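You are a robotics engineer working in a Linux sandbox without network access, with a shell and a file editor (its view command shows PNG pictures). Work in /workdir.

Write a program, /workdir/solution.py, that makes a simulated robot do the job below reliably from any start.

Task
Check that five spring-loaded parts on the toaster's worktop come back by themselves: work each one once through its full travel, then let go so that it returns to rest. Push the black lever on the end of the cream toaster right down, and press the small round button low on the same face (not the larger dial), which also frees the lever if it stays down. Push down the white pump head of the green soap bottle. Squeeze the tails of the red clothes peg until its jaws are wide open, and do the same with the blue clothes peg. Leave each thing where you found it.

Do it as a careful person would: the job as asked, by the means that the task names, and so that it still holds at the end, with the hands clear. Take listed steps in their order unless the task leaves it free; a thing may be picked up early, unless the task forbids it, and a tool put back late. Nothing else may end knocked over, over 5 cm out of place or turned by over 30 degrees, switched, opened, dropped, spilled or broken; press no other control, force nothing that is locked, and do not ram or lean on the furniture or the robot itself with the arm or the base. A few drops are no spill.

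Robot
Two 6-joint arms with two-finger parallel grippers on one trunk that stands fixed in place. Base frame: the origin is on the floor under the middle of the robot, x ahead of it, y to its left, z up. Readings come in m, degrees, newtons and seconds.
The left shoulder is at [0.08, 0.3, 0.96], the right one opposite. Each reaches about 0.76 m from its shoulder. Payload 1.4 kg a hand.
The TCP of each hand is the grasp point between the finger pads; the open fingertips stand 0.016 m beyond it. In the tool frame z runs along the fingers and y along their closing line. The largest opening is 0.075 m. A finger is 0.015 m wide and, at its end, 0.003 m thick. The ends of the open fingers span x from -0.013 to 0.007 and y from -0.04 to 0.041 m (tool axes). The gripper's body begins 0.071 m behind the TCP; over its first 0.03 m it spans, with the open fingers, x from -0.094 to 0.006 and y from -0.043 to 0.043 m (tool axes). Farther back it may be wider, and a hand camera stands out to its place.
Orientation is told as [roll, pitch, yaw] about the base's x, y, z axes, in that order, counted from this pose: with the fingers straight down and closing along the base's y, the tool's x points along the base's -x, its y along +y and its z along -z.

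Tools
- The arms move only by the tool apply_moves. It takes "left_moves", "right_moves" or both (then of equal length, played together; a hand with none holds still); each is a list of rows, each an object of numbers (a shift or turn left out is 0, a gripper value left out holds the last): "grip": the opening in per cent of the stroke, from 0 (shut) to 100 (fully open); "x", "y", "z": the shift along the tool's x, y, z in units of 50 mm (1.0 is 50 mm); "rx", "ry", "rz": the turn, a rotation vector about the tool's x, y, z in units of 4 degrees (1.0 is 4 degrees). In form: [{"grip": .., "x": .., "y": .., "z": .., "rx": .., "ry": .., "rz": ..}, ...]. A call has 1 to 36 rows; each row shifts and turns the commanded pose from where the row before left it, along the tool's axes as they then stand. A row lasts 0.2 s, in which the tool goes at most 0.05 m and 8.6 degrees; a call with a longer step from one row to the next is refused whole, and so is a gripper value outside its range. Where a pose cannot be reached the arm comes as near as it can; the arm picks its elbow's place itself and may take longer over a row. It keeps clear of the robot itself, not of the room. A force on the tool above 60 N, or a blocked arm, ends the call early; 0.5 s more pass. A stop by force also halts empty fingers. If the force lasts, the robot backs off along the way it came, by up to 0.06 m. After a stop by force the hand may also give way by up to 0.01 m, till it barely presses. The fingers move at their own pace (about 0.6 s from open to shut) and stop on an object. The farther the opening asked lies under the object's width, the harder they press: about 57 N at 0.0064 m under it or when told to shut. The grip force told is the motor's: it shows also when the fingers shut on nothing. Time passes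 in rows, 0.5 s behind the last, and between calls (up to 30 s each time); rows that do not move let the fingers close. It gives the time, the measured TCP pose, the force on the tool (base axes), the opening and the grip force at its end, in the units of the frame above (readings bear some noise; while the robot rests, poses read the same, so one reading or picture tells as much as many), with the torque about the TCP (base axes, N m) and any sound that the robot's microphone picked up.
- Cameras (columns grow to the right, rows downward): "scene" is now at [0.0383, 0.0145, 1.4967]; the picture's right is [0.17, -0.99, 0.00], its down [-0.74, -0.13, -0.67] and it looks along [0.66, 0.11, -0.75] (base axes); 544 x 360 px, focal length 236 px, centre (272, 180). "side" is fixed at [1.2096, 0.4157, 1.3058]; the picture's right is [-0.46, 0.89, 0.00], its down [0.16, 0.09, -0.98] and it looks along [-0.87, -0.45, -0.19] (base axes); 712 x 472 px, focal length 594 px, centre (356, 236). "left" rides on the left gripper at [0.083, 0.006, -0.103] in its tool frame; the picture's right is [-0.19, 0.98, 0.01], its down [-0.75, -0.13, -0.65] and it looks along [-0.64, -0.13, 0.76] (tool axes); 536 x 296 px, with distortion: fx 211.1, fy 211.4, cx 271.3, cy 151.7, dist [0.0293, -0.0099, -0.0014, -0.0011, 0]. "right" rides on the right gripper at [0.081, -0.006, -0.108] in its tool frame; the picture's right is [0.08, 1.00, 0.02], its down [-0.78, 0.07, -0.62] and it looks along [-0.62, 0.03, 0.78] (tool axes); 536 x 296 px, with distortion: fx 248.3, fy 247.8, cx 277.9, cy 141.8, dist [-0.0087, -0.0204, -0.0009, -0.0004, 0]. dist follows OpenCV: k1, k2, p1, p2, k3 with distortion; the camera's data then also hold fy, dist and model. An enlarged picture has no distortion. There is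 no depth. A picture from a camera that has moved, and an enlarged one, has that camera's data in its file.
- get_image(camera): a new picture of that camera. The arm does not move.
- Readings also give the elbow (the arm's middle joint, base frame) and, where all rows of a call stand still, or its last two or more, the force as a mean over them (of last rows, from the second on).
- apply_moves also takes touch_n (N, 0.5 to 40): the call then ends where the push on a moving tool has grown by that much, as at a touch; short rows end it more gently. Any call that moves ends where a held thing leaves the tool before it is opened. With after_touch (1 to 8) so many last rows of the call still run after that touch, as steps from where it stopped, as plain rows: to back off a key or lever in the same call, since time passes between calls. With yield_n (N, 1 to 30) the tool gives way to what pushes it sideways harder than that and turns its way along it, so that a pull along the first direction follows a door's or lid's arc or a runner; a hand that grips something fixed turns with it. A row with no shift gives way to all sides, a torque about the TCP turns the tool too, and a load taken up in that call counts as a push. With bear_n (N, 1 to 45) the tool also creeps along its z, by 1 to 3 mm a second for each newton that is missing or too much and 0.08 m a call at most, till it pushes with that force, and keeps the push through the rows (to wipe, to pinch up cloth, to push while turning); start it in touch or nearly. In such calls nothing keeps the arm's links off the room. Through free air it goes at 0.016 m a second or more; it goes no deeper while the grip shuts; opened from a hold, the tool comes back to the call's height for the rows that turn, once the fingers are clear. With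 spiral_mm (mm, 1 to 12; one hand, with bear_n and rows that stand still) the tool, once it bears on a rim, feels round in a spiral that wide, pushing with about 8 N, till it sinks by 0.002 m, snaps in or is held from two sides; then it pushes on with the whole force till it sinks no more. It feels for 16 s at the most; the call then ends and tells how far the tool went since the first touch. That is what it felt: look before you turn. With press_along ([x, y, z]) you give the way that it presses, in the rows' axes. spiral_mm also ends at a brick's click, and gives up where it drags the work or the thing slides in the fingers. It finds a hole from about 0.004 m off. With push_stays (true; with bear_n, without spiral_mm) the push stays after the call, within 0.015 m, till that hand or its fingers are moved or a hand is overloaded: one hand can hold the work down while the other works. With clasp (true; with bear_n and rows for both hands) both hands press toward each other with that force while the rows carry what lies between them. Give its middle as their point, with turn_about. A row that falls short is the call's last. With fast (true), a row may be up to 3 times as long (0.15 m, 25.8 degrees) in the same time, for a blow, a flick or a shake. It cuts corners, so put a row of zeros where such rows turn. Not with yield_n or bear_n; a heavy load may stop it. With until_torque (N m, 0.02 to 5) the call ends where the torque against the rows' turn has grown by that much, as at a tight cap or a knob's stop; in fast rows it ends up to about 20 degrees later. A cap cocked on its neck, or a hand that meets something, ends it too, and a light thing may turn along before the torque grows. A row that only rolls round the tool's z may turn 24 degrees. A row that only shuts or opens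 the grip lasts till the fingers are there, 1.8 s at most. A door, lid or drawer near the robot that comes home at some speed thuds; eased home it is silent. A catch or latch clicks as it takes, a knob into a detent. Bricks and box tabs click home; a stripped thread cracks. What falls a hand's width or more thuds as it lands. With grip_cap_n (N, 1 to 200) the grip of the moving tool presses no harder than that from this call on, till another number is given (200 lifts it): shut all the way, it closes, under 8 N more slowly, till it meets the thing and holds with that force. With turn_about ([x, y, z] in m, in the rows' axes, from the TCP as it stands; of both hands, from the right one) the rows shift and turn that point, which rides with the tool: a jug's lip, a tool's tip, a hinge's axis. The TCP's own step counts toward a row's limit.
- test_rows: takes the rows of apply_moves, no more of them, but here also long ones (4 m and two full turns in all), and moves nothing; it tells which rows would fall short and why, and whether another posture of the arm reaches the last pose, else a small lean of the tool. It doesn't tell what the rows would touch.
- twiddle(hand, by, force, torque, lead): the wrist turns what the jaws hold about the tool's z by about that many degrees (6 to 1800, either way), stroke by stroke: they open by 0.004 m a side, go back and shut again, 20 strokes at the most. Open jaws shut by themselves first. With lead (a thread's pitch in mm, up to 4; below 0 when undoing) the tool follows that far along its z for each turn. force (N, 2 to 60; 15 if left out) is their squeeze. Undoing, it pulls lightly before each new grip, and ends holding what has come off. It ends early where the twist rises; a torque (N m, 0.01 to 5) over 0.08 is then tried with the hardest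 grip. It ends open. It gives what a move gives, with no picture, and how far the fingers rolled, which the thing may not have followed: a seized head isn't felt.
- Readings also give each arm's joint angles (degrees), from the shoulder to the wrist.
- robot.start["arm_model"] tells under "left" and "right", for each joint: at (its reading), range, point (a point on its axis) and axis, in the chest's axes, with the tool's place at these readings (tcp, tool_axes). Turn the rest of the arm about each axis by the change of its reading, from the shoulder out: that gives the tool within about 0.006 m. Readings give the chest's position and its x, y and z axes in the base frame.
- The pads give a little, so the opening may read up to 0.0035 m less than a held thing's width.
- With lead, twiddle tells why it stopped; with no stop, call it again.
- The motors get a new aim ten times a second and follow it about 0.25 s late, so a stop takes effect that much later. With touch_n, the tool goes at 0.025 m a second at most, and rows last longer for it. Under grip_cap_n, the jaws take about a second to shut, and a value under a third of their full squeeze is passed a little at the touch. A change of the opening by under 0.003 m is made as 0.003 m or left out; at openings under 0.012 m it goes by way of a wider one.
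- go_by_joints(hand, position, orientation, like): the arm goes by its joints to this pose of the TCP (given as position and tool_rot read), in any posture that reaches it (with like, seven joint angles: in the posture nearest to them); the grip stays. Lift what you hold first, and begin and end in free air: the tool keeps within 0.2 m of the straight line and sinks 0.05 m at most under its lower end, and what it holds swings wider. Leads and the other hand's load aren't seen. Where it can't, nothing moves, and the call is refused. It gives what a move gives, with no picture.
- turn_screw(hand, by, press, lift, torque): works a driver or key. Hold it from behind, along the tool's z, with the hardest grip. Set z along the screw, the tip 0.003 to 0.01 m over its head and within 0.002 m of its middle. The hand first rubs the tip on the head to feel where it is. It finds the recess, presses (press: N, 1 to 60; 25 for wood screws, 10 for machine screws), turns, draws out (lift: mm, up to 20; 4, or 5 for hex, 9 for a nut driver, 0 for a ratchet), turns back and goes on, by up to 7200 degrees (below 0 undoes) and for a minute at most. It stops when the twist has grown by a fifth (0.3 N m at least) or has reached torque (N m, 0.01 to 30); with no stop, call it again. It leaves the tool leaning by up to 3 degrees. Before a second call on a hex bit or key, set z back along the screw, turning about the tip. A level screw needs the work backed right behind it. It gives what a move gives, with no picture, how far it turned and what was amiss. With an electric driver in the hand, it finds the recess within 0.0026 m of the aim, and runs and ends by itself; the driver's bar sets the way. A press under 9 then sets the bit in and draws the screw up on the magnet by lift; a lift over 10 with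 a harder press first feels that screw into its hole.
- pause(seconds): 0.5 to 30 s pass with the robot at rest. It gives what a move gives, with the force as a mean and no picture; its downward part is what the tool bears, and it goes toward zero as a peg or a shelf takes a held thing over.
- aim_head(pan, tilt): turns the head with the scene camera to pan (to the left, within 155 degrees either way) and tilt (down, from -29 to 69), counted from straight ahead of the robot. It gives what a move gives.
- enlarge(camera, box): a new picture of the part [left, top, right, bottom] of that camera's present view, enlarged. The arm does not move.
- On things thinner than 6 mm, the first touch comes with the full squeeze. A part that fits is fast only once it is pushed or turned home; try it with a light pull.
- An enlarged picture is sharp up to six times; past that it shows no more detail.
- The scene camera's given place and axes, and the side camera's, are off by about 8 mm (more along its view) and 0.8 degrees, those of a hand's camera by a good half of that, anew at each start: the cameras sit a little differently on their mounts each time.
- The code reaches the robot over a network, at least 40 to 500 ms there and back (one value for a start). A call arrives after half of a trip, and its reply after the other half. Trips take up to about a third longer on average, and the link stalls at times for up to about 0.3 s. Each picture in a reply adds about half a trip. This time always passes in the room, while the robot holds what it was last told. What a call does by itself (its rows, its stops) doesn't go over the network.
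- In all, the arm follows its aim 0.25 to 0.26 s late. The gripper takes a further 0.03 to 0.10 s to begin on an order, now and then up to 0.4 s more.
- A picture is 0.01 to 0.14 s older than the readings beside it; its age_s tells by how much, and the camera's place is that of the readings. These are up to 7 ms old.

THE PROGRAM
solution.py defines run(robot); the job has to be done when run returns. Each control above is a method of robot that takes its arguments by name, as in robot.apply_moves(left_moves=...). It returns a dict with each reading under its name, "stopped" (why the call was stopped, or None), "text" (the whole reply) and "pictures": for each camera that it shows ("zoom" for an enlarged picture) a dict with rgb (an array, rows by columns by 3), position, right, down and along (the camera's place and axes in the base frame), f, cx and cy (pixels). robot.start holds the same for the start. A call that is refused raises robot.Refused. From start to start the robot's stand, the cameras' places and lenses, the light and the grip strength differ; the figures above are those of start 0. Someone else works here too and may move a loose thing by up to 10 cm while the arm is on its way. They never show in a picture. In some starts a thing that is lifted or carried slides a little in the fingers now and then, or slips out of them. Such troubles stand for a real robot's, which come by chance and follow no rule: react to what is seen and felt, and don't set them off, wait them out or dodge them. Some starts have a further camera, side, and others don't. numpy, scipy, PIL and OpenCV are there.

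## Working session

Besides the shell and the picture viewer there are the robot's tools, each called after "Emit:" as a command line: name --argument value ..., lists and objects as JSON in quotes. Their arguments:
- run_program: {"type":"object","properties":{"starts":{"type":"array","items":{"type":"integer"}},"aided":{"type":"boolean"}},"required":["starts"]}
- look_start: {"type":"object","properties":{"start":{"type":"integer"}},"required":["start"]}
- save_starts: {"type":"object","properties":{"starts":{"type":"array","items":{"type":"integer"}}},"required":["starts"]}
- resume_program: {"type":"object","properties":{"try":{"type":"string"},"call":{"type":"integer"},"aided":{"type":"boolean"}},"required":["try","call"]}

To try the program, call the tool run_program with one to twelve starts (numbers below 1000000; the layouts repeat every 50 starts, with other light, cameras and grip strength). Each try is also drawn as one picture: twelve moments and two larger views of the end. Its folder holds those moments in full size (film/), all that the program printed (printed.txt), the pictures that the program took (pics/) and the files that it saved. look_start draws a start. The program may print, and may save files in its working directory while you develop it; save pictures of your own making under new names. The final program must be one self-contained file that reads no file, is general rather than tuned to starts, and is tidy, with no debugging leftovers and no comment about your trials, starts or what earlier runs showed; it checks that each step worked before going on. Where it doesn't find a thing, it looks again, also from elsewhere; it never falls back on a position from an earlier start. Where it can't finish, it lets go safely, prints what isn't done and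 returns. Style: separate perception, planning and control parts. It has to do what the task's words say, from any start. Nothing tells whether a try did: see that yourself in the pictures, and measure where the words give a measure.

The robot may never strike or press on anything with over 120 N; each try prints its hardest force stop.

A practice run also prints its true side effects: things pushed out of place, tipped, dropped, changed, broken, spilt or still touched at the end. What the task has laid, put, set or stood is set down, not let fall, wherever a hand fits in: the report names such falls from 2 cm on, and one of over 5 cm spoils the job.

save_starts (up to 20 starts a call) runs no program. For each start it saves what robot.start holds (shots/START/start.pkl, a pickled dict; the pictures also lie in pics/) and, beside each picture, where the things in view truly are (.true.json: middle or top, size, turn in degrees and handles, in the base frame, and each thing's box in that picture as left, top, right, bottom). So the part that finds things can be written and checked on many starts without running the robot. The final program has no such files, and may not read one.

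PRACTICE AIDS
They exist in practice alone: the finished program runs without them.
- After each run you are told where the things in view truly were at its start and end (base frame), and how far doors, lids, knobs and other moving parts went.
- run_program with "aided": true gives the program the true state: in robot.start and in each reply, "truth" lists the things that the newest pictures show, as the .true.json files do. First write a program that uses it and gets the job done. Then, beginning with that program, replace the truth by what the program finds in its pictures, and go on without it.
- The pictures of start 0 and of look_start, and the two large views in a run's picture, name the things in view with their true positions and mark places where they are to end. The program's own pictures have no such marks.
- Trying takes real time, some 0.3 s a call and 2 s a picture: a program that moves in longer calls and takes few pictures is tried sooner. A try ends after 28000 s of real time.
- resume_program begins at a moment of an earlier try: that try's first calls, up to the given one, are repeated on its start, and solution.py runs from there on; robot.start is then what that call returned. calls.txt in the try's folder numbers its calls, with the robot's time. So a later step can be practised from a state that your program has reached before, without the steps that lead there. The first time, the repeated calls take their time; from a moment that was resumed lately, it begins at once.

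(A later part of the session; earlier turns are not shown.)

```bash
cd /workdir && cat src/a_shapes.py src/b_percept.py
```

```text
"""Works the toaster lever, its button, the soap pump and two clothes pegs once each.

The head camera finds each thing. The hand camera then fits the thing's shape, which also
tells how far the arm truly lies from its readings. The joints are soft, so a part is pressed
by aiming the joints past their place by just the angles that give the wanted force.

Parts: geometry, shapes, perception, planning, control, the job. Units: m, rad, N.
"""
import copy
import itertools
from dataclasses import dataclass

import cv2
import numpy as np
from scipy.linalg import block_diag
from scipy.spatial.distance import cdist
from scipy.spatial.transform import Rotation

# ------------------------------------------------------------------------------ geometry

DEG = np.pi / 180
X_AXIS, Y_AXIS, UP = np.eye(3)
FINGERS_DOWN = np.diag([-1.0, 1.0, -1.0])


class Setback(Exception):
    """A step did not work out; it may be tried again after a new look."""


def unit(vectors):
    return vectors / np.linalg.norm(vectors, axis=-1, keepdims=True)


def rotation(axis, angles):
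    """Rotation matrices about one axis, for one angle or an array of them."""
    cross = np.cross(np.eye(3), axis)
    angles = np.asarray(angles, float)[..., None, None]
    return np.eye(3) + np.sin(angles) * cross + (1 - np.cos(angles)) * (cross @ cross)


def rotation_vector(matrices):
    vectors = Rotation.from_matrix(matrices.reshape(-1, 3, 3)).as_rotvec()
    return vectors.reshape(matrices.shape[:-1])


def turned(matrices, vectors):
    return np.einsum("...ij,...j->...i", matrices, vectors)


def hand_axes(heading, lean, roll=0.0, tip_over=0.0):
    """Tool axes: fingers leaning from straight down toward a heading, tipped sideways, rolled."""
    return (rotation(UP, heading) @ rotation(X_AXIS, tip_over) @ rotation(-Y_AXIS, lean)
            @ FINGERS_DOWN @ rotation(UP, roll))


def grid(*values):
    """All combinations of the values, one in a row; for three pairs, the corners of a box."""
    return np.array(list(itertools.product(*values)), float)


def rounded_box(xs, ys, zs, radius):
    corners = grid(*[(low + radius, high - radius) for low, high in (xs, ys, zs)])
    ball = np.array([unit(d) for d in grid(*[(-1, 0, 1)] * 3) if d.any()])
    return (corners[:, None] + radius * ball).reshape(-1, 3)


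def lathed(profile, degrees=range(0, 360, 12)):
    """Points of a round solid about z, from (radius, height) pairs."""
    angles = np.array(degrees) * DEG
    return np.array([(r * np.cos(a), r * np.sin(a), z) for r, z in profile for a in angles])


def box_distance(points, corners):
    outside = np.maximum(corners.min(0) - points, points - corners.max(0))
    return np.linalg.norm(np.maximum(outside, 0), axis=-1) + np.minimum(outside.max(-1), 0)


# -------------------------------------------------------------------------------- shapes

PLACE, HEIGHT, YAW, SCALE, TRAVEL = slice(0, 3), 2, 3, 4, 5


class Thing:
    """A thing on the worktop. Its state is x, y, z, yaw, scale and its sprung part's travel."""

    RESTS = (0.0,)
    SPREAD = (0.02, 0.02, 0.02, 6 * DEG, 0, 0)
    MOST_STROKES = 4
    CRISP_SHARE = 0.6

    def __init__(self, name, *colours):
        self.name, self.colours = name, colours
        self.state = None

    def to_base(self, points, state=None):
        state = self.state if state is None else state
        return state[PLACE] + state[SCALE] * np.asarray(points) @ rotation(UP, state[YAW]).T

    def to_local(self, points):
        return (points - self.state[PLACE]) @ rotation(UP, self.state[YAW]) / self.state[SCALE]

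    def with_travel(self, travel):
        return np.append(self.state[:TRAVEL], travel)

    def forward(self):
        return rotation(UP, self.state[YAW])[:, 0]

    def variants(self, guess):
        """The states from which a fit has to begin so as not to miss the true one."""
        return [guess]

    def corners(self, state=None):
        """Points all round its coloured pieces, in the base frame."""
        state = self.state if state is None else state
        return self.to_base(np.vstack(sum(self.layers(state[TRAVEL]), [])), state)

    def marks(self, travel):
        """A few points from each of its coloured pieces, in the base frame."""
        pieces = sum(self.layers(travel), [])
        return self.to_base(np.vstack([piece[::len(piece) // 8] for piece in pieces]))

    def distance(self, points):
        local = self.to_local(points)
        return np.min([box_distance(local, block) for block in self.blocks()], axis=0)

    def blocks(self):
        return self.layers(self.state[TRAVEL])[0]

    def layers(self, travel):
        """For each of its colours, the convex pieces that show it."""
        raise NotImplementedError


class Toaster(Thing):
    """Origin on the worktop under the middle of the end face; x points into the toaster."""

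    STROKE = 0.076
    RESTS = (0.0, STROKE)
    BODY = grid((0, 0.27), (-0.085, 0.085), (0, 0.19))
    SLOT = np.vstack([grid((-0.0012, -0.0006), (-0.0035, 0.0035), [0.0724]),
                      grid((-0.0012, 0.0037), (-0.0035, 0.0035), [0.16])])
    PART = rounded_box((-0.0247, -0.0036), (-0.0165, 0.0165), (0.1527, 0.163), 0.003)
    BUTTON = lathed([(0.0054, -0.004), (0.0064, -0.003), (0.0064, 0)])[:, ::-1] + (0, 0.03, 0.038)
    DIAL = lathed([(0.0111, -0.01), (0.0117, -0.001)])[:, ::-1] + (0, -0.03, 0.038)
    SPOTS = np.array([(-0.016, 0, 0.163)])
    BUTTON_FACE = np.array([-0.004, 0.03, 0.038])
    BLOB_MIDDLES = (BUTTON.mean(0), DIAL.mean(0))
    BLOB_AREA = (0.5e-4, 10e-4)
    YAWS = np.arange(-100, 61, 8) * DEG

    def layers(self, travel):
        return [[self.SLOT, self.PART - travel * UP, self.BUTTON, self.DIAL]]

    def blocks(self):
        return super().blocks() + [self.BODY]


class Bottle(Thing):
    """Origin under the middle of the bottle; x points along the spout."""

    STROKE = 0.016
    MOST_STROKES = 2    # each one gives a dose of soap
    RADIUS, TOP = 0.032, 0.135
    BODY = lathed([(0.03, 0), (0.0315, 0.004), (RADIUS, 0.105), (0.0303, 0.1105), (0.013, 0.1245)])
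    LABEL = lathed([(RADIUS + 0.001, 0.027), (RADIUS + 0.001, 0.086)], range(-84, 85, 12))
    PART = rounded_box((-0.014, 0.05), (-0.012, 0.012), (0.1585, 0.1705), 0.004)
    SPOTS = np.array([(-0.003, 0, 0.1705), (0.037, 0, 0.1705)])
    BLOB_MIDDLES = (np.array([0, 0, 0.07]),)
    BLOB_AREA = (15e-4, 120e-4)
    YAWS = (0.0,)
    CRISP_SHARE = 0.42

    def layers(self, travel):
        return [[self.BODY], [self.LABEL], [self.PART - travel * UP]]

    def distance(self, points):
        local = self.to_local(points)
        section = np.stack([np.hypot(local[..., 0], local[..., 1]), local[..., 2]], axis=-1)
        body = box_distance(section, grid((-self.RADIUS, self.RADIUS), (0, self.TOP)))
        return np.minimum(body, box_distance(local, self.PART))


class Peg(Thing):
    """Origin under the pivot; x points to the tails."""

    STROKE = 16 * DEG
    TAIL, TAIL_WIDTH, THICKNESS = 0.038, 0.0175, 0.0095
    SQUEEZED_WIDTH = (0.004, 0.0092)
    HALF = np.array([(x, y, z) for z in (0, THICKNESS) for x, y in [
        (-0.0335, 0), (-0.0335, 0.0038), (0, 0.0065), (0.038, 0.0087), (0.038, 0.0063), (-0.001, 0)]])
    BLOB_MIDDLES = (np.array([0.003, 0, 0.005]),)
    BLOB_AREA = (2e-4, 20e-4)
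    YAWS = np.arange(0, 360, 10) * DEG
    SPREAD = (0.02, 0.02, 0, 4 * DEG, 0.03, 0)

    def __init__(self, name, colour):
        super().__init__(name, colour)
        self.overlap = 0.011    # how much of the tails the fingers are to cover

    def layers(self, travel):
        half = self.HALF @ rotation(UP, travel / 2)
        return [[half, half * (1, -1, 1)]]

    def variants(self, guess):
        return [np.append(guess[PLACE], (guess[YAW] + flip, size, guess[TRAVEL]))
                for flip in (0, np.pi) for size in (0.95, 1.05)]


# The gripper in its tool frame; y of a finger counts from its pad.
FINGER_END = np.vstack([grid((-0.006, 0.0055), (0.0002, 0.0028), [0.0148]),
                        grid((-0.028, 0.0058), (0.0004, 0.0072), [-0.0112])])
FINGER_ROOT = np.vstack([FINGER_END[4:], grid((-0.094, 0.006), (0, 0.028), [-0.058, -0.07])])
GRIPPER_BODY = grid((-0.094, 0.006), (-0.045, 0.045), (-0.087, -0.066))
PAD_EDGE = np.vstack([np.linspace(a, b, 20) for a, b in itertools.pairwise(
    [(0.007, 0, -0.01), (0.007, 0, 0.016), (-0.006, 0, 0.016), (-0.022, 0, -0.003)])])
FINGER_BACK = np.array([(x, np.interp(z, (-0.058, -0.0112, 0.0148), (0.028, 0.0072, 0.0028)), z)
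                        for z in np.linspace(-0.05, 0.0148, 28)
                        for x in np.linspace(0.85 * z - 0.0185, 0.0055, 12)])
PAD_MIDDLE = np.array([-0.002, 0, 0.009])
FULL_GAP = 0.075

# Balls (x, y, z, radius) that cover a finger, its end first, and the rest of the gripper.
FINGER_BALLS = np.array([(0.003, 0.001, 0.012, 0.004), (-0.006, 0.001, 0.011, 0.004),
                         (0, 0.004, -0.02, 0.007), (-0.025, 0.004, -0.017, 0.006),
                         (-0.003, 0.011, -0.042, 0.01), (-0.045, 0.008, -0.038, 0.009),
                         (-0.002, 0.02, -0.063, 0.009), (-0.045, 0.02, -0.06, 0.009),
                         (-0.07, 0.015, -0.055, 0.009), (-0.087, 0.018, -0.063, 0.009)])
BODY_BALLS = np.vstack([grid((-0.004, -0.044, -0.084), (-0.033, 0, 0.033), [-0.077], [0.012]),
                        grid([-0.044], [0], (-0.11, -0.14, -0.175), [0.034]),
                        [(-0.08, 0, -0.1, 0.02)]])


def both_fingers(points, gap):
    outer = points + (0, gap / 2, 0)
    return [outer, outer * (1, -1, 1)]


# ---------------------------------------------------------------------------- perception

class View:
    """A picture with its pinhole camera."""

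    def __init__(self, picture):
        self.rgb = np.asarray(picture["rgb"], np.float32)
        self.size = np.array(self.rgb.shape[1::-1])
        self.origin = np.array(picture["position"], float)
        self.axes = np.column_stack([picture[key] for key in ("right", "down", "along")])
        self.focal = picture["f"]
        self.centre = np.array([picture["cx"], picture["cy"]]) - 0.5
        self.tones = {}

    def project(self, points, camera=None):
        """Pixels of points; camera is (origin, axes) where it differs from the picture's data."""
        origin, axes = camera or (self.origin, self.axes)
        seen = (points - origin) @ axes
        return self.centre + self.focal * seen[..., :2] / np.maximum(seen[..., 2:], 0.01)

    def draw(self, thing, state, camera=None):
        """The pixels of the thing's pieces, layer by layer."""
        return [[self.project(thing.to_base(piece, state), camera) for piece in layer]
                for layer in thing.layers(state[TRAVEL])]

    def on_level(self, pixel, height):
        ray = self.axes @ np.append((pixel - self.centre) / self.focal, 1)
        return self.origin + ray * (height - self.origin[2]) / min(ray[2], -1e-3)

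    def box_round(self, pixels, margin):
        """A box in the picture's own proportions that holds the pixels, for an enlargement."""
        low = np.clip(pixels.min(0) - margin, 0, self.size)
        high = np.clip(pixels.max(0) + margin, 0, self.size)
        half = self.size / 2 * np.clip(((high - low) / self.size).max(), 1 / 6, 1)
        middle = np.clip((low + high) / 2, half, self.size - half)
        return [int(round(v)) for v in np.concatenate([middle - half, middle + half])]

    def tone(self, colour):
        """How much each pixel is of that colour, from about 0 to 1, whatever the light."""
        if colour not in self.tones:
            rgb = cv2.GaussianBlur(self.rgb, (0, 0), 0.7)
            bright = rgb.max(-1)
            light = cv2.morphologyEx(bright, cv2.MORPH_CLOSE, np.ones((121, 121), np.uint8))
            light = cv2.blur(np.maximum(light, 0.7 * np.percentile(bright, 80)), (41, 41)) + 1
            red, green, blue = np.moveaxis(rgb, -1, 0) / light
            self.tones = {"mixed": None,
                          "black": np.clip(1.3 - 1.6 * bright / light, 0, 1),
                          "white": rgb.min(-1) / light,
                          "red": np.minimum(3.5 * above_ground(excess(red, green)), 1),
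                          "green": np.clip(0.3 + 4.5 * excess(green, np.maximum(red, blue)), -0.3, 1),
                          "blue": np.minimum(4 * above_ground(excess(blue, red)), 1)}
        return self.tones[colour]


def excess(channel, other):
    return (channel - other) / (channel + other + 0.1)


def above_ground(image):
    """How far the narrow parts of an image rise above their surroundings."""
    smooth = cv2.blur(image, (15, 15))
    return image - cv2.morphologyEx(smooth, cv2.MORPH_OPEN, np.ones((161, 161), np.uint8))


def paint(size, shapes):
    """A mask of the convex hulls of sets of pixels."""
    mask = np.zeros(tuple(size[::-1]), np.uint8)
    for pixels in shapes:
        hull = cv2.convexHull(np.round(pixels * 8).astype(np.int32))
        cv2.fillConvexPoly(mask, hull, 1, shift=3)
    return mask


def sample(image, pixels):
    pixels = np.asarray(pixels, np.float32)
    return cv2.remap(image, pixels[..., 0], pixels[..., 1], cv2.INTER_LINEAR,
                     borderMode=cv2.BORDER_REPLICATE)


def best_shifts(tone, candidates, reach, grain=1):
    """For each set of shapes, the best contrast across its outline within reach pixels, and where.

    grain is the number of pixels by which the shapes may miss the edges and still count.
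    """
    tone = cv2.resize(tone, None, fx=1 / grain, fy=1 / grain, interpolation=cv2.INTER_AREA)
    size, reach, found = np.array(tone.shape[::-1]), int(reach / grain), []
    for shapes in candidates:
        shapes = [(shape + 0.5) / grain - 0.5 for shape in shapes]
        low = np.clip(np.vstack(shapes).min(0), -reach, size).astype(int) - 8
        high = np.clip(np.vstack(shapes).max(0), 0, size + reach).astype(int) + 9
        mask = paint(high - low, [shape - low for shape in shapes]).astype(np.float32)
        pattern = cv2.GaussianBlur(mask, (0, 0), 1) - cv2.GaussianBlur(mask, (0, 0), 3)
        window = cv2.getRectSubPix(tone, tuple(map(int, high - low + 2 * reach)),
                                   tuple(map(float, (low + high - 1) / 2)))
        _, score, _, corner = cv2.minMaxLoc(cv2.matchTemplate(window, pattern, cv2.TM_CCORR))
        found.append((score / ((pattern * mask).sum() + 1), grain * (np.array(corner) - reach)))
    return tuple(map(np.array, zip(*found)))


def outline(shapes, hidden):
    """Points along the visible outline of overlapping convex shapes.

    Gives the matrix that makes these points from the shapes' stacked pixels, and their normals.
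    """
    pixels, size = np.vstack(shapes), np.array(hidden.shape[::-1])
    firsts = np.cumsum([0] + [len(shape) for shape in shapes])
    blends, normals = [], []
    for first, shape in zip(firsts, shapes):
        corners = first + cv2.convexHull(shape.astype(np.float32), returnPoints=False).ravel()
        following = np.roll(corners, -1)
        sides = pixels[following] - pixels[corners]
        ends = np.cumsum(np.append(0, np.linalg.norm(sides, axis=1)))
        along = np.arange(0.5, ends[-1], max(2.5, ends[-1] / 300))
        share, side = np.modf(np.interp(along, ends, np.arange(len(ends))))
        side, rows = side.astype(int), np.arange(len(along))
        blend = np.zeros((len(along), len(pixels)))
        blend[rows, corners[side]] = 1 - share
        blend[rows, following[side]] = share
        blends.append(blend)
        normals.append(unit(sides[side])[:, ::-1] * (1, -1))
    blend, normals = np.vstack(blends), np.vstack(normals)
    beside = np.round(blend @ pixels + 2.5 * normals).astype(int)
    keep = ((beside > 5) & (beside < size - 6)).all(1)
    covered = paint(size, shapes) | hidden
    keep[keep] = covered[beside[keep, 1], beside[keep, 0]] == 0
    return blend[keep], normals[keep]


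def nearest_edges(tone, points, normals, reach):
    """How far along each normal the tone falls most steeply, and whether it clearly does."""
    if not len(points):
        return np.zeros(0), np.zeros(0, bool)
    steps = np.arange(-reach - 1.5, reach + 1.6, 0.5)
    profiles = sample(tone, points[:, None] + steps[:, None] * normals[:, None])
    falls, steps = profiles[:, :-4] - profiles[:, 4:], steps[2:-2]
    best = 1 + (falls * np.exp(-0.7 * (steps / reach) ** 2))[:, 1:-1].argmax(1)
    before, peak, after = (falls[np.arange(len(best)), best + k] for k in (-1, 0, 1))
    fraction = np.clip((after - before) / np.maximum(4 * peak - 2 * (before + after), 1e-6), -1, 1)
    return steps[best] + 0.5 * fraction, peak > 0.1


def match_outline(tones, layers, hidden, reach):
    """The outline of layers of shapes, the last in front, and how it misses their tones' edges."""
    parts = []
    for tone, shapes in zip(tones[::-1], layers[::-1]):
        blend, normals = outline(shapes, hidden | (tone is None))
        parts.append((blend, normals, *nearest_edges(tone, blend @ np.vstack(shapes), normals, reach)))
        hidden = hidden | cv2.dilate(paint(hidden.shape[::-1], shapes), np.ones((5, 5)))
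    blends, *rest = zip(*parts[::-1])
    return block_diag(*blends), *map(np.concatenate, rest)


def share_met(fit):
    return fit[1]


def fit_outline(tones, draw, guess, spread, reach, grain, hidden=None):
    """Adjusts numbers till the layers that draw(numbers) gives lie on the edges of their tones.

    spread tells how far each number may well be from the guess, and reach by how many pixels
    the shapes may be off. Gives the numbers and the share of the outline that met an edge.
    """
    hidden = np.zeros(tones[0].shape, np.uint8) if hidden is None else hidden
    free = np.diag(spread)[np.asarray(spread) > 0]

    def pixels(change):
        return np.vstack(sum(draw(guess + change @ free), []))

    def settle(change, shift):
        bleed = 0.0     # pixels by which blur spreads the tones past the outline
        for search in np.geomspace(3 + 4 * grain, 2.5, 9):
            layers = [[shape + shift for shape in layer] for layer in draw(guess + change @ free)]
            blend, normals, misses, clear = match_outline(tones, layers, hidden, search)
            if len(normals) < 25:
                return guess, 0.0
            misses, unknowns = misses - bleed, np.append(change, bleed)
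            weights = clear / (1 + (3 * misses / search) ** 2) * min(1.0, 100 / len(misses))
            moves = np.array([pixels(change + 0.01 * way) for way in np.eye(len(free))])
            slopes = (blend @ (moves - pixels(change)) * normals).sum(-1) / 0.01
            slopes = np.vstack([slopes, np.ones(len(misses))])
            unknowns += np.linalg.solve(slopes * weights @ slopes.T + np.eye(len(unknowns)),
                                        slopes * weights @ (misses + normals @ shift) - unknowns)
            change, bleed, shift = unknowns[:-1], unknowns[-1], np.zeros(2)
        return guess + change @ free, np.mean(clear & (np.abs(misses) < 2))

    changes = np.random.default_rng(0).normal(size=(20 * grain, len(free)))
    changes[0] = 0
    visible = np.where(hidden, np.median(tones[0]), tones[0])
    scores, shifts = best_shifts(visible, [draw(numbers)[0] for numbers in guess + changes @ free],
                                 reach, grain)
    return max((settle(changes[i], shifts[i]) for i in np.argsort(-scores)[:grain]),
               key=share_met)


def fit_in_view(view, thing, guess, reach, hidden=None):
    """The best fit of a thing in a picture by the head camera."""
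    tones = [view.tone(colour) for colour in thing.colours]
    return max((fit_outline(tones, lambda state: view.draw(thing, state), variant, thing.SPREAD,
                            reach, 1 + reach // 20, hidden) for variant in thing.variants(guess)),
               key=share_met)


def likely_states(view, thing, worktop):
    """States that put the thing on blobs of its colour within the arms' reach, the best first."""
    tone = view.tone(thing.colours[0])
    coloured = tone > np.median(tone) + 0.42
    _, _, stats, middles = cv2.connectedComponentsWithStats(coloured.astype(np.uint8))
    found = []
    for area, pixel in zip(stats[1:, cv2.CC_STAT_AREA], middles[1:]):
        spots = [view.on_level(pixel, worktop + middle[2]) for middle in thing.BLOB_MIDDLES]
        pixel_size = (spots[0] - view.origin) @ view.axes[:, 2] / view.focal
        if np.hypot(*spots[0][:2]) > 0.9 or not (
                thing.BLOB_AREA[0] < area * pixel_size ** 2 < thing.BLOB_AREA[1]):
            continue
        states = [np.append(spot - rotation(UP, yaw) @ middle, (yaw, 1, travel))
                  for spot, middle in zip(spots, thing.BLOB_MIDDLES)
                  for yaw in thing.YAWS for travel in thing.RESTS]
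        scores, _ = best_shifts(tone, [view.draw(thing, state)[0] for state in states],
                                2 + area ** 0.5 / 5)
        found += [(scores[i], states[i]) for i in np.argsort(-scores)[:2]]
    return [state for score, state in sorted(found, key=lambda pair: -pair[0])[:6] if score > 0.08]


def with_spout(view, bottle, guess):
    """A bottle's state with the yaw in which its white head points."""
    state, _ = fit_outline([view.tone(colour) for colour in bottle.colours[:-1]],
                           lambda numbers: view.draw(bottle, numbers)[:-1],
                           guess, (0.02, 0.02, 0.01, 0, 0, 0), 12, 1)
    states = np.tile(state, (60, 1))
    states[:, YAW] = np.arange(0, 360, 6) * DEG
    scores, _ = best_shifts(view.tone("white"), [view.draw(bottle, each)[-1] for each in states], 2)
    return states[scores.argmax()]


def sightings(view, thing, worktop, hidden):
    """States in which the thing fits an overview picture, the best first."""
    guesses = likely_states(view, thing, worktop)
    if isinstance(thing, Bottle):
        guesses = [with_spout(view, thing, guess) for guess in guesses]
    fits = [fit_in_view(view, thing, guess, 12, hidden) for guess in guesses]
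    fits.sort(key=share_met, reverse=True)
    return [state for state, met in fits[:2] if met > thing.CRISP_SHARE]


def fit_mount(view, mount, gap):
    """The hand camera's true place on the tool, from the fingertips that it sees."""
    (origin, axes), tone = mount, view.tone("black")

    def draw(place, piece=None):
        fingers = both_fingers(FINGER_END if piece is None else piece, gap)
        return [view.project(finger, (place, axes)) for finger in fingers]
    places = origin + np.linspace(-0.015, 0.015, 11)[:, None] * unit(origin)
    scores, shifts = best_shifts(tone, [draw(at) + draw(at, FINGER_ROOT) for at in places], 70, 3)
    origin, shift = places[scores.argmax()], shifts[scores.argmax()]
    origin = origin - axes[:, :2] @ shift * (-origin @ axes[:, 2]) / view.focal
    for grain in (3, 1, 1):
        hidden = cv2.dilate(paint(view.size, draw(origin, FINGER_ROOT)), np.ones((11, 11)))
        origin, met = fit_outline([tone], lambda place: [draw(place)], origin, [0.005] * 3, 0,
                                  grain, hidden)
    return (origin, axes), met


def gripper_mask(view, mount, gap):
    pieces = both_fingers(FINGER_END, gap) + both_fingers(FINGER_ROOT, gap) + [GRIPPER_BODY]
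    mask = paint(view.size, [view.project(piece, mount) for piece in pieces])
    return cv2.dilate(mask, np.ones((2 * int(view.focal / 100) + 3,) * 2, np.uint8))
```

```bash
cd /workdir && cat src/c_plan.py
```

```text
# ------------------------------------------------------------------------------ planning

ELBOW, SWIVEL = 2, 4


class ArmModel:
    """One arm's kinematics and bulk. All methods take one posture or an array of postures."""

    STRAIGHTEST_ELBOW = 31 * DEG
    STIFFNESS = np.array([80.0, 80, 80, 10, 10, 10])
    MOST_SHIFT, MOST_TWIST, MOST_FORCE = 0.208, 38 * DEG, 48

    def __init__(self, start, side):
        data = start["arm_model"][side]
        chest, chest_axes = np.array(start["chest position"]), np.array(start["chest axes"])
        self.used = [i for i, axis in enumerate(data["axis"]) if any(axis)]
        self.reference = np.array(data["at"])[self.used] * DEG
        self.points = chest + np.array(data["point"])[self.used] @ chest_axes
        self.hinges = unit(np.array(data["axis"])[self.used] @ chest_axes)
        self.tcp, self.axes = read_pose(start, side)
        self.low, self.high = (np.array(data["range"])[self.used] + (2, -2)).T * DEG
        self.low[ELBOW] = self.STRAIGHTEST_ELBOW
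        self.wide_view = View(start["pictures"][side])
        self.mount = ((self.wide_view.origin - self.tcp) @ self.axes,
                      self.axes.T @ self.wide_view.axes)

    def chain(self, joints):
        """The TCP, the tool's axes, and a point and the direction of each joint's axis."""
        turn, shift, points, hinges = np.eye(3), np.zeros(joints.shape[:-1] + (3,)), [], []
        for i, (point, hinge) in enumerate(zip(self.points, self.hinges)):
            points.append(turn @ point + shift)
            turn = turn @ rotation(hinge, joints[..., i] - self.reference[i])
            hinges.append(turn @ hinge)
            shift = points[-1] - turn @ point
        return turn @ self.tcp + shift, turn @ self.axes, np.stack(points, -2), np.stack(hinges, -2)

    def pose(self, joints, tool_point=np.zeros(3)):
        tcp, axes, _, _ = self.chain(joints)
        return tcp + turned(axes, tool_point), axes

    def camera(self, joints):
        origin, axes = self.pose(joints, self.mount[0])
        return origin, axes @ self.mount[1]

    def lead(self, joints, tool_point, force):
        """The angles by which the joints' aim has to lead for the tool point to push with a force."""
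        tcp, axes, points, hinges = self.chain(joints)
        point = tcp + turned(axes, tool_point)
        return np.cross(hinges, point[..., None, :] - points) @ force / self.STIFFNESS

    def strength(self, joints, tool_point, direction):
        """The most force along a direction that the soft joints bear in a posture."""
        forces = np.arange(self.MOST_FORCE) + 1
        aims = joints + np.multiply.outer(forces, self.lead(joints, tool_point, direction))
        (place, axes), (aimed_places, aimed_axes) = self.pose(joints), self.pose(aims)
        shifts = np.linalg.norm(aimed_places - place, axis=-1)
        twists = np.linalg.norm(rotation_vector(aimed_axes @ np.swapaxes(axes, -1, -2)), axis=-1)
        in_range = ((aims >= self.low) & (aims <= self.high)).all(-1)
        return (in_range & (shifts < self.MOST_SHIFT) & (twists < self.MOST_TWIST)).sum(0)

    def solve(self, place, axes, tool_point, seed, margin=0.0):
        """Joints that bring the tool point to a place, and whether the axes are met as well.

        At the end of the reach the axes give way before the place does.
        """
        joints = np.broadcast_to(seed, axes.shape[:-2] + (6,))
        low, high = self.low + margin, self.high - margin
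        for weight in np.geomspace(0.3, 0.02, 24):
            tcp, now, points, hinges = self.chain(joints)
            point = tcp + turned(now, tool_point)
            miss, twist = place - point, rotation_vector(axes @ np.swapaxes(now, -1, -2))
            slopes = np.concatenate([np.cross(hinges, point[..., None, :] - points),
                                     weight * hinges], -1)
            error = np.concatenate([miss, weight * twist], -1)[..., None]
            for _ in range(2):
                normal = slopes @ np.swapaxes(slopes, -1, -2) + (0.05 * weight) ** 2 * np.eye(6)
                step = np.linalg.solve(normal, slopes @ error)[..., 0]
                stuck = ((joints <= low) & (step < 0)) | ((joints >= high) & (step > 0))
                slopes = slopes * ~stuck[..., None]
            step /= np.maximum(1, np.abs(step).max(-1, keepdims=True) / 0.4)
            joints = np.clip(joints + step, low, high)
        met = (np.linalg.norm(miss, axis=-1) < 0.001) & (np.linalg.norm(twist, axis=-1) < DEG)
        return joints, met

    def balls(self, joints, gap):
        """Centres and radii of balls that cover hand and forearm; the first four: fingertips."""
        fingers = np.stack(both_fingers(FINGER_BALLS[:, :3], gap), 1).reshape(-1, 3)
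        housing = self.mount[0] - 0.013 * self.mount[1][:, 2]
        stalk = np.linspace(housing, (-0.015, 0, housing[2]), 6)
        tcp, axes, points, hinges = self.chain(joints)
        hand = np.vstack([fingers, BODY_BALLS[:, :3], stalk]) @ np.swapaxes(axes, -1, -2)
        elbow, wrist, motor = points[..., 2, :], points[..., 3, :], points[..., 4, :]
        motor = motor + 0.6 * hinges[..., 4, :] * (
            (motor - wrist) * hinges[..., 4, :]).sum(-1, keepdims=True)
        links = [motor] + [wrist + share * (elbow - wrist) for share in (0, 0.25, 0.5)]
        radii = np.concatenate([np.repeat(FINGER_BALLS[:, 3], 2), BODY_BALLS[:, 3],
                                [0.019] + [0.008] * 5, [0.04] * 4])
        return np.concatenate([tcp[..., None, :] + hand, np.stack(links, -2)], -2), radii

    def share_in_view(self, joints, points, gap):
        """How much of the points the hand camera would show beside the fingers."""
        view, (origin, axes) = self.wide_view, self.camera(joints)
        clear = 1.0 - gripper_mask(view, self.mount, gap).astype(np.float32)
        clear = cv2.blur(np.pad(clear[12:-12, 12:-12], 12), (15, 15))
        return sample(clear, view.project(points, (origin[..., None, :], axes))).mean(-1)


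def read_pose(readings, side):
    turn = Rotation.from_euler("xyz", readings[side + "_tool_rot"], degrees=True).as_matrix()
    return np.array(readings[side + "_position"]), turn @ FINGERS_DOWN


class Worktop:
    """What is known of the worktop and of the things on it."""

    USUAL_HEIGHT = 0.9
    COOKWARE = grid((-0.08, 0.5), (0.04, 0.5), (0, 0.095))    # room left to pans, from the bottle

    def __init__(self):
        self.height = self.USUAL_HEIGHT
        self.toaster = Toaster("toaster", "black")
        self.bottle = Bottle("soap bottle", "green", "mixed", "white")
        self.pegs = [Peg("red peg", "red"), Peg("blue peg", "blue")]
        self.things = [self.toaster, self.bottle, *self.pegs]
        self.busy_arm = None    # the balls of an arm that holds a part down and waits for help

    def clearance(self, model, joints, gap, target=None):
        """The room round the arm. Near a target, the fingertips may touch it and the worktop."""
        centres, radii = model.balls(joints, gap)
        room = centres[..., 2] - self.height
        if target is not None:
            room = np.minimum(room, target.distance(centres))
            room[..., :4] = np.inf
            room[..., 4:8] += 0.012
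        for thing in self.things:
            if thing is not target and thing.state is not None:
                room = np.minimum(room, thing.distance(centres))
        if self.busy_arm is not None:
            between = cdist(centres.reshape(-1, 3), self.busy_arm[0]) - self.busy_arm[1]
            room = np.minimum(room, between.min(1).reshape(room.shape))
        if self.bottle.state is not None:
            room = np.minimum(room, box_distance(centres - self.bottle.state[PLACE], self.COOKWARE))
        return (room - radii).min(-1)


@dataclass
class Contact:
    """Where a thing is to be touched, with the ways in which the hand might be held for it."""
    thing: Thing
    spot: np.ndarray        # in the thing's frame
    direction: np.ndarray   # of the last move, in the thing's frame
    stroke: float
    gap: float
    axes: np.ndarray
    tool_points: np.ndarray
    costs: np.ndarray


class Approach:
    """One way of making a contact. It keeps its own copy of the thing, as its arm sees it."""

    def __init__(self, contact, index):
        self.contact, self.thing = contact, copy.copy(contact.thing)
        self.axes, self.tool_point = contact.axes[index], contact.tool_points[index]

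    def direction(self):
        return rotation(UP, self.thing.state[YAW]) @ self.contact.direction

    def place(self, short_by=0.0):
        return self.thing.to_base(self.contact.spot) - short_by * self.direction()


def leaning_contact(thing, spot):
    """Ways to lay the shut fingers on a part. Level and swung aside, the wrist bears the most."""
    heading, lean, roll = grid(range(-100, 101, 4), range(62, 91, 4), (-90, 90)).T * DEG
    axes = hand_axes(heading, lean, roll)
    in_thing = rotation(UP, -thing.state[YAW]) @ axes
    backs = (np.vstack(both_fingers(FINGER_BACK, 0)) - PAD_MIDDLE) @ np.swapaxes(in_thing, -1, -2)
    over_part = box_distance(backs[..., :2] + spot[:2], thing.PART[:, :2]) < -0.002
    heights = np.where(over_part, backs[..., 2], np.inf)
    lowest = heights.min(1, keepdims=True)
    off_spot = np.where(heights < lowest + 0.001, np.linalg.norm(backs[..., :2], axis=-1), 0)
    return Contact(thing, spot, -UP, thing.STROKE, 0.0, axes, PAD_MIDDLE + lowest * in_thing[:, 2],
                   (off_spot.max(1) / 0.015) ** 4)


def poking_contact(toaster):
    """Ways to press the button with the end of the shut fingers."""
    heading, lean, roll = grid(range(-60, 41, 10), range(30, 86, 5), range(-90, 91, 15)).T * DEG
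    axes = hand_axes(heading, lean, roll)
    push = toaster.forward() @ axes
    leading = np.exp(push @ PAD_EDGE.T / 0.001)
    tool_points = leading @ PAD_EDGE / leading.sum(1, keepdims=True)
    costs = 4 * (1 - push[:, 2]) ** 2 + 4 * np.minimum(push[:, 0], 0) ** 2 + push[:, 1] ** 4
    return Contact(toaster, toaster.BUTTON_FACE, X_AXIS, 0.0, 0.0, axes, tool_points, costs)


def pinching_contact(peg):
    """Ways to stand the fingers beside a peg so that they cover only the ends of its tails."""
    flip, askew, lean, tip_over = grid((0, 180), range(-25, 26, 5), range(-28, 45, 4),
                                       range(-20, 21, 4)).T * DEG
    axes = hand_axes(peg.state[YAW] + flip + askew, lean, tip_over=tip_over)
    in_peg = rotation(UP, -peg.state[YAW]) @ axes
    edge = PAD_EDGE @ np.swapaxes(in_peg, -1, -2)
    lowest = edge[..., 2].min(1)
    beside = edge[..., 2] < lowest[:, None] + peg.THICKNESS
    inmost = edge[np.arange(len(edge)), np.where(beside, edge[..., 0], np.inf).argmin(1)]
    tool_points = turned(np.swapaxes(in_peg, -1, -2), np.column_stack([inmost[:, :2], lowest]))
    costs = (askew / DEG / 10) ** 2 + (tip_over / DEG / 7) ** 2 + ((lean / DEG - 5) / 28) ** 2
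    spot = (peg.TAIL - peg.overlap / peg.state[SCALE]) * X_AXIS
    return Contact(peg, spot, -UP, 0.0, peg.TAIL_WIDTH + 0.018, axes, tool_points, costs)


def shortfall(value, wanted):
    return np.maximum(1 - value / wanted, 0) ** 2


def best_approach(worktop, model, seed, contact, tried_axes):
    """The cost, the approach and its lookout posture that suit an arm best."""
    thing, every = contact.thing, Approach(contact, slice(None))
    costs, joints = contact.costs.copy(), np.tile(seed, (len(contact.costs), 1))
    for axes in tried_axes:
        costs += 2 * shortfall(np.linalg.norm(rotation_vector(contact.axes @ axes.T), axis=1), 1)
    for depth in (contact.stroke, -0.02):
        left = np.flatnonzero(np.isfinite(costs))
        if not len(left):
            return np.inf, None, None
        joints[left], met = model.solve(every.place(-depth), contact.axes[left],
                                        contact.tool_points[left], joints[left], margin=6 * DEG)
        room = worktop.clearance(model, joints[left], contact.gap, thing)
        marks = thing.marks(thing.state[TRAVEL] + max(depth, 0))
        costs[left] += np.where(met & (room > 0.005), 8 * shortfall(room, 0.025), np.inf)
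        costs[left] += 3 * shortfall(model.share_in_view(joints[left], marks, contact.gap), 1)
        if contact.stroke:
            strength = model.strength(joints[left], contact.tool_points[left], every.direction())
            costs[left] += 0.4 * (model.MOST_FORCE - strength)
            costs[left] += 6 * shortfall(np.sin(joints[left, SWIVEL]), 0.5)
    plans = []
    for i in np.argsort(costs)[:5]:
        approach = Approach(contact, i)
        cost, posture = best_lookout(worktop, model, joints[i], approach)
        plans.append((costs[i] + cost, approach, posture))
    return min(plans, key=lambda plan: plan[0])


def best_lookout(worktop, model, near, approach):
    """The cost and posture of a place well clear of all from which the thing is seen."""
    contact, across = approach.contact, np.linspace(-0.05, 0.05, 5)
    standoffs = grid(across, across, (0.02, 0.04, 0.07)) - 0.03 * approach.direction()
    joints, met = model.solve(approach.place() + standoffs,
                              np.tile(approach.axes, (len(standoffs), 1, 1)), approach.tool_point,
                              near, margin=6 * DEG)
    marks = contact.thing.marks(contact.thing.state[TRAVEL])
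    costs = (12 * shortfall(worktop.clearance(model, joints, contact.gap), 0.055)
             + 12 * shortfall(worktop.clearance(model, (joints + near) / 2, contact.gap), 0.025)
             + 3 * shortfall(model.share_in_view(joints, marks, contact.gap), 1)
             + 5 * np.linalg.norm(standoffs, axis=1) + 0.5 * ~met)
    best = costs.argmin()
    return costs[best], joints[best]


def route(worktop, model, start, goal, gap):
    """Postures along a smooth curve from start to goal, bowed away from what is in between."""
    share = np.linspace(0, 1, 30)[:, None]
    bows = np.zeros((1, 6))
    for count, size in ((150, 20), (80, 8)):
        jitter = np.random.default_rng(0).normal(0, size * DEG, (count, 6))
        bows = np.vstack([bows, bows + jitter])
        paths = start + share * (goal - start) + 4 * share * (1 - share) * bows[:, None]
        paths = np.clip(paths, np.min([model.low + 5 * DEG, start, goal], 0),
                        np.max([model.high - 5 * DEG, start, goal], 0))
        room = worktop.clearance(model, paths, gap)
        best = (100 * (np.maximum(1 - room / 0.06, 0) ** 3).mean(1) + (bows ** 2).sum(1)).argmin()
        bows = bows[[best]]
    if room[best].min() < min(0.015, room[best, 0] - 0.004, room[best, -1] - 0.004):
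        raise Setback("no clear way for the arm")
    return paths[best]


def way_from_rest(model, posture):
    """Postures from a rest beside the head's view to a posture, coming straight down on it."""
    outward, (place, axes) = np.sign(model.tcp[1]), model.pose(posture)
    rest, _ = model.solve(model.points[1] + (0.27, 0.04 * outward, 0.12),
                          hand_axes(8 * DEG * outward, 35 * DEG), np.zeros(3), posture)
    above, _ = model.solve(place + 0.09 * UP, axes, np.zeros(3), posture)
    return np.array([rest, above, posture])
```

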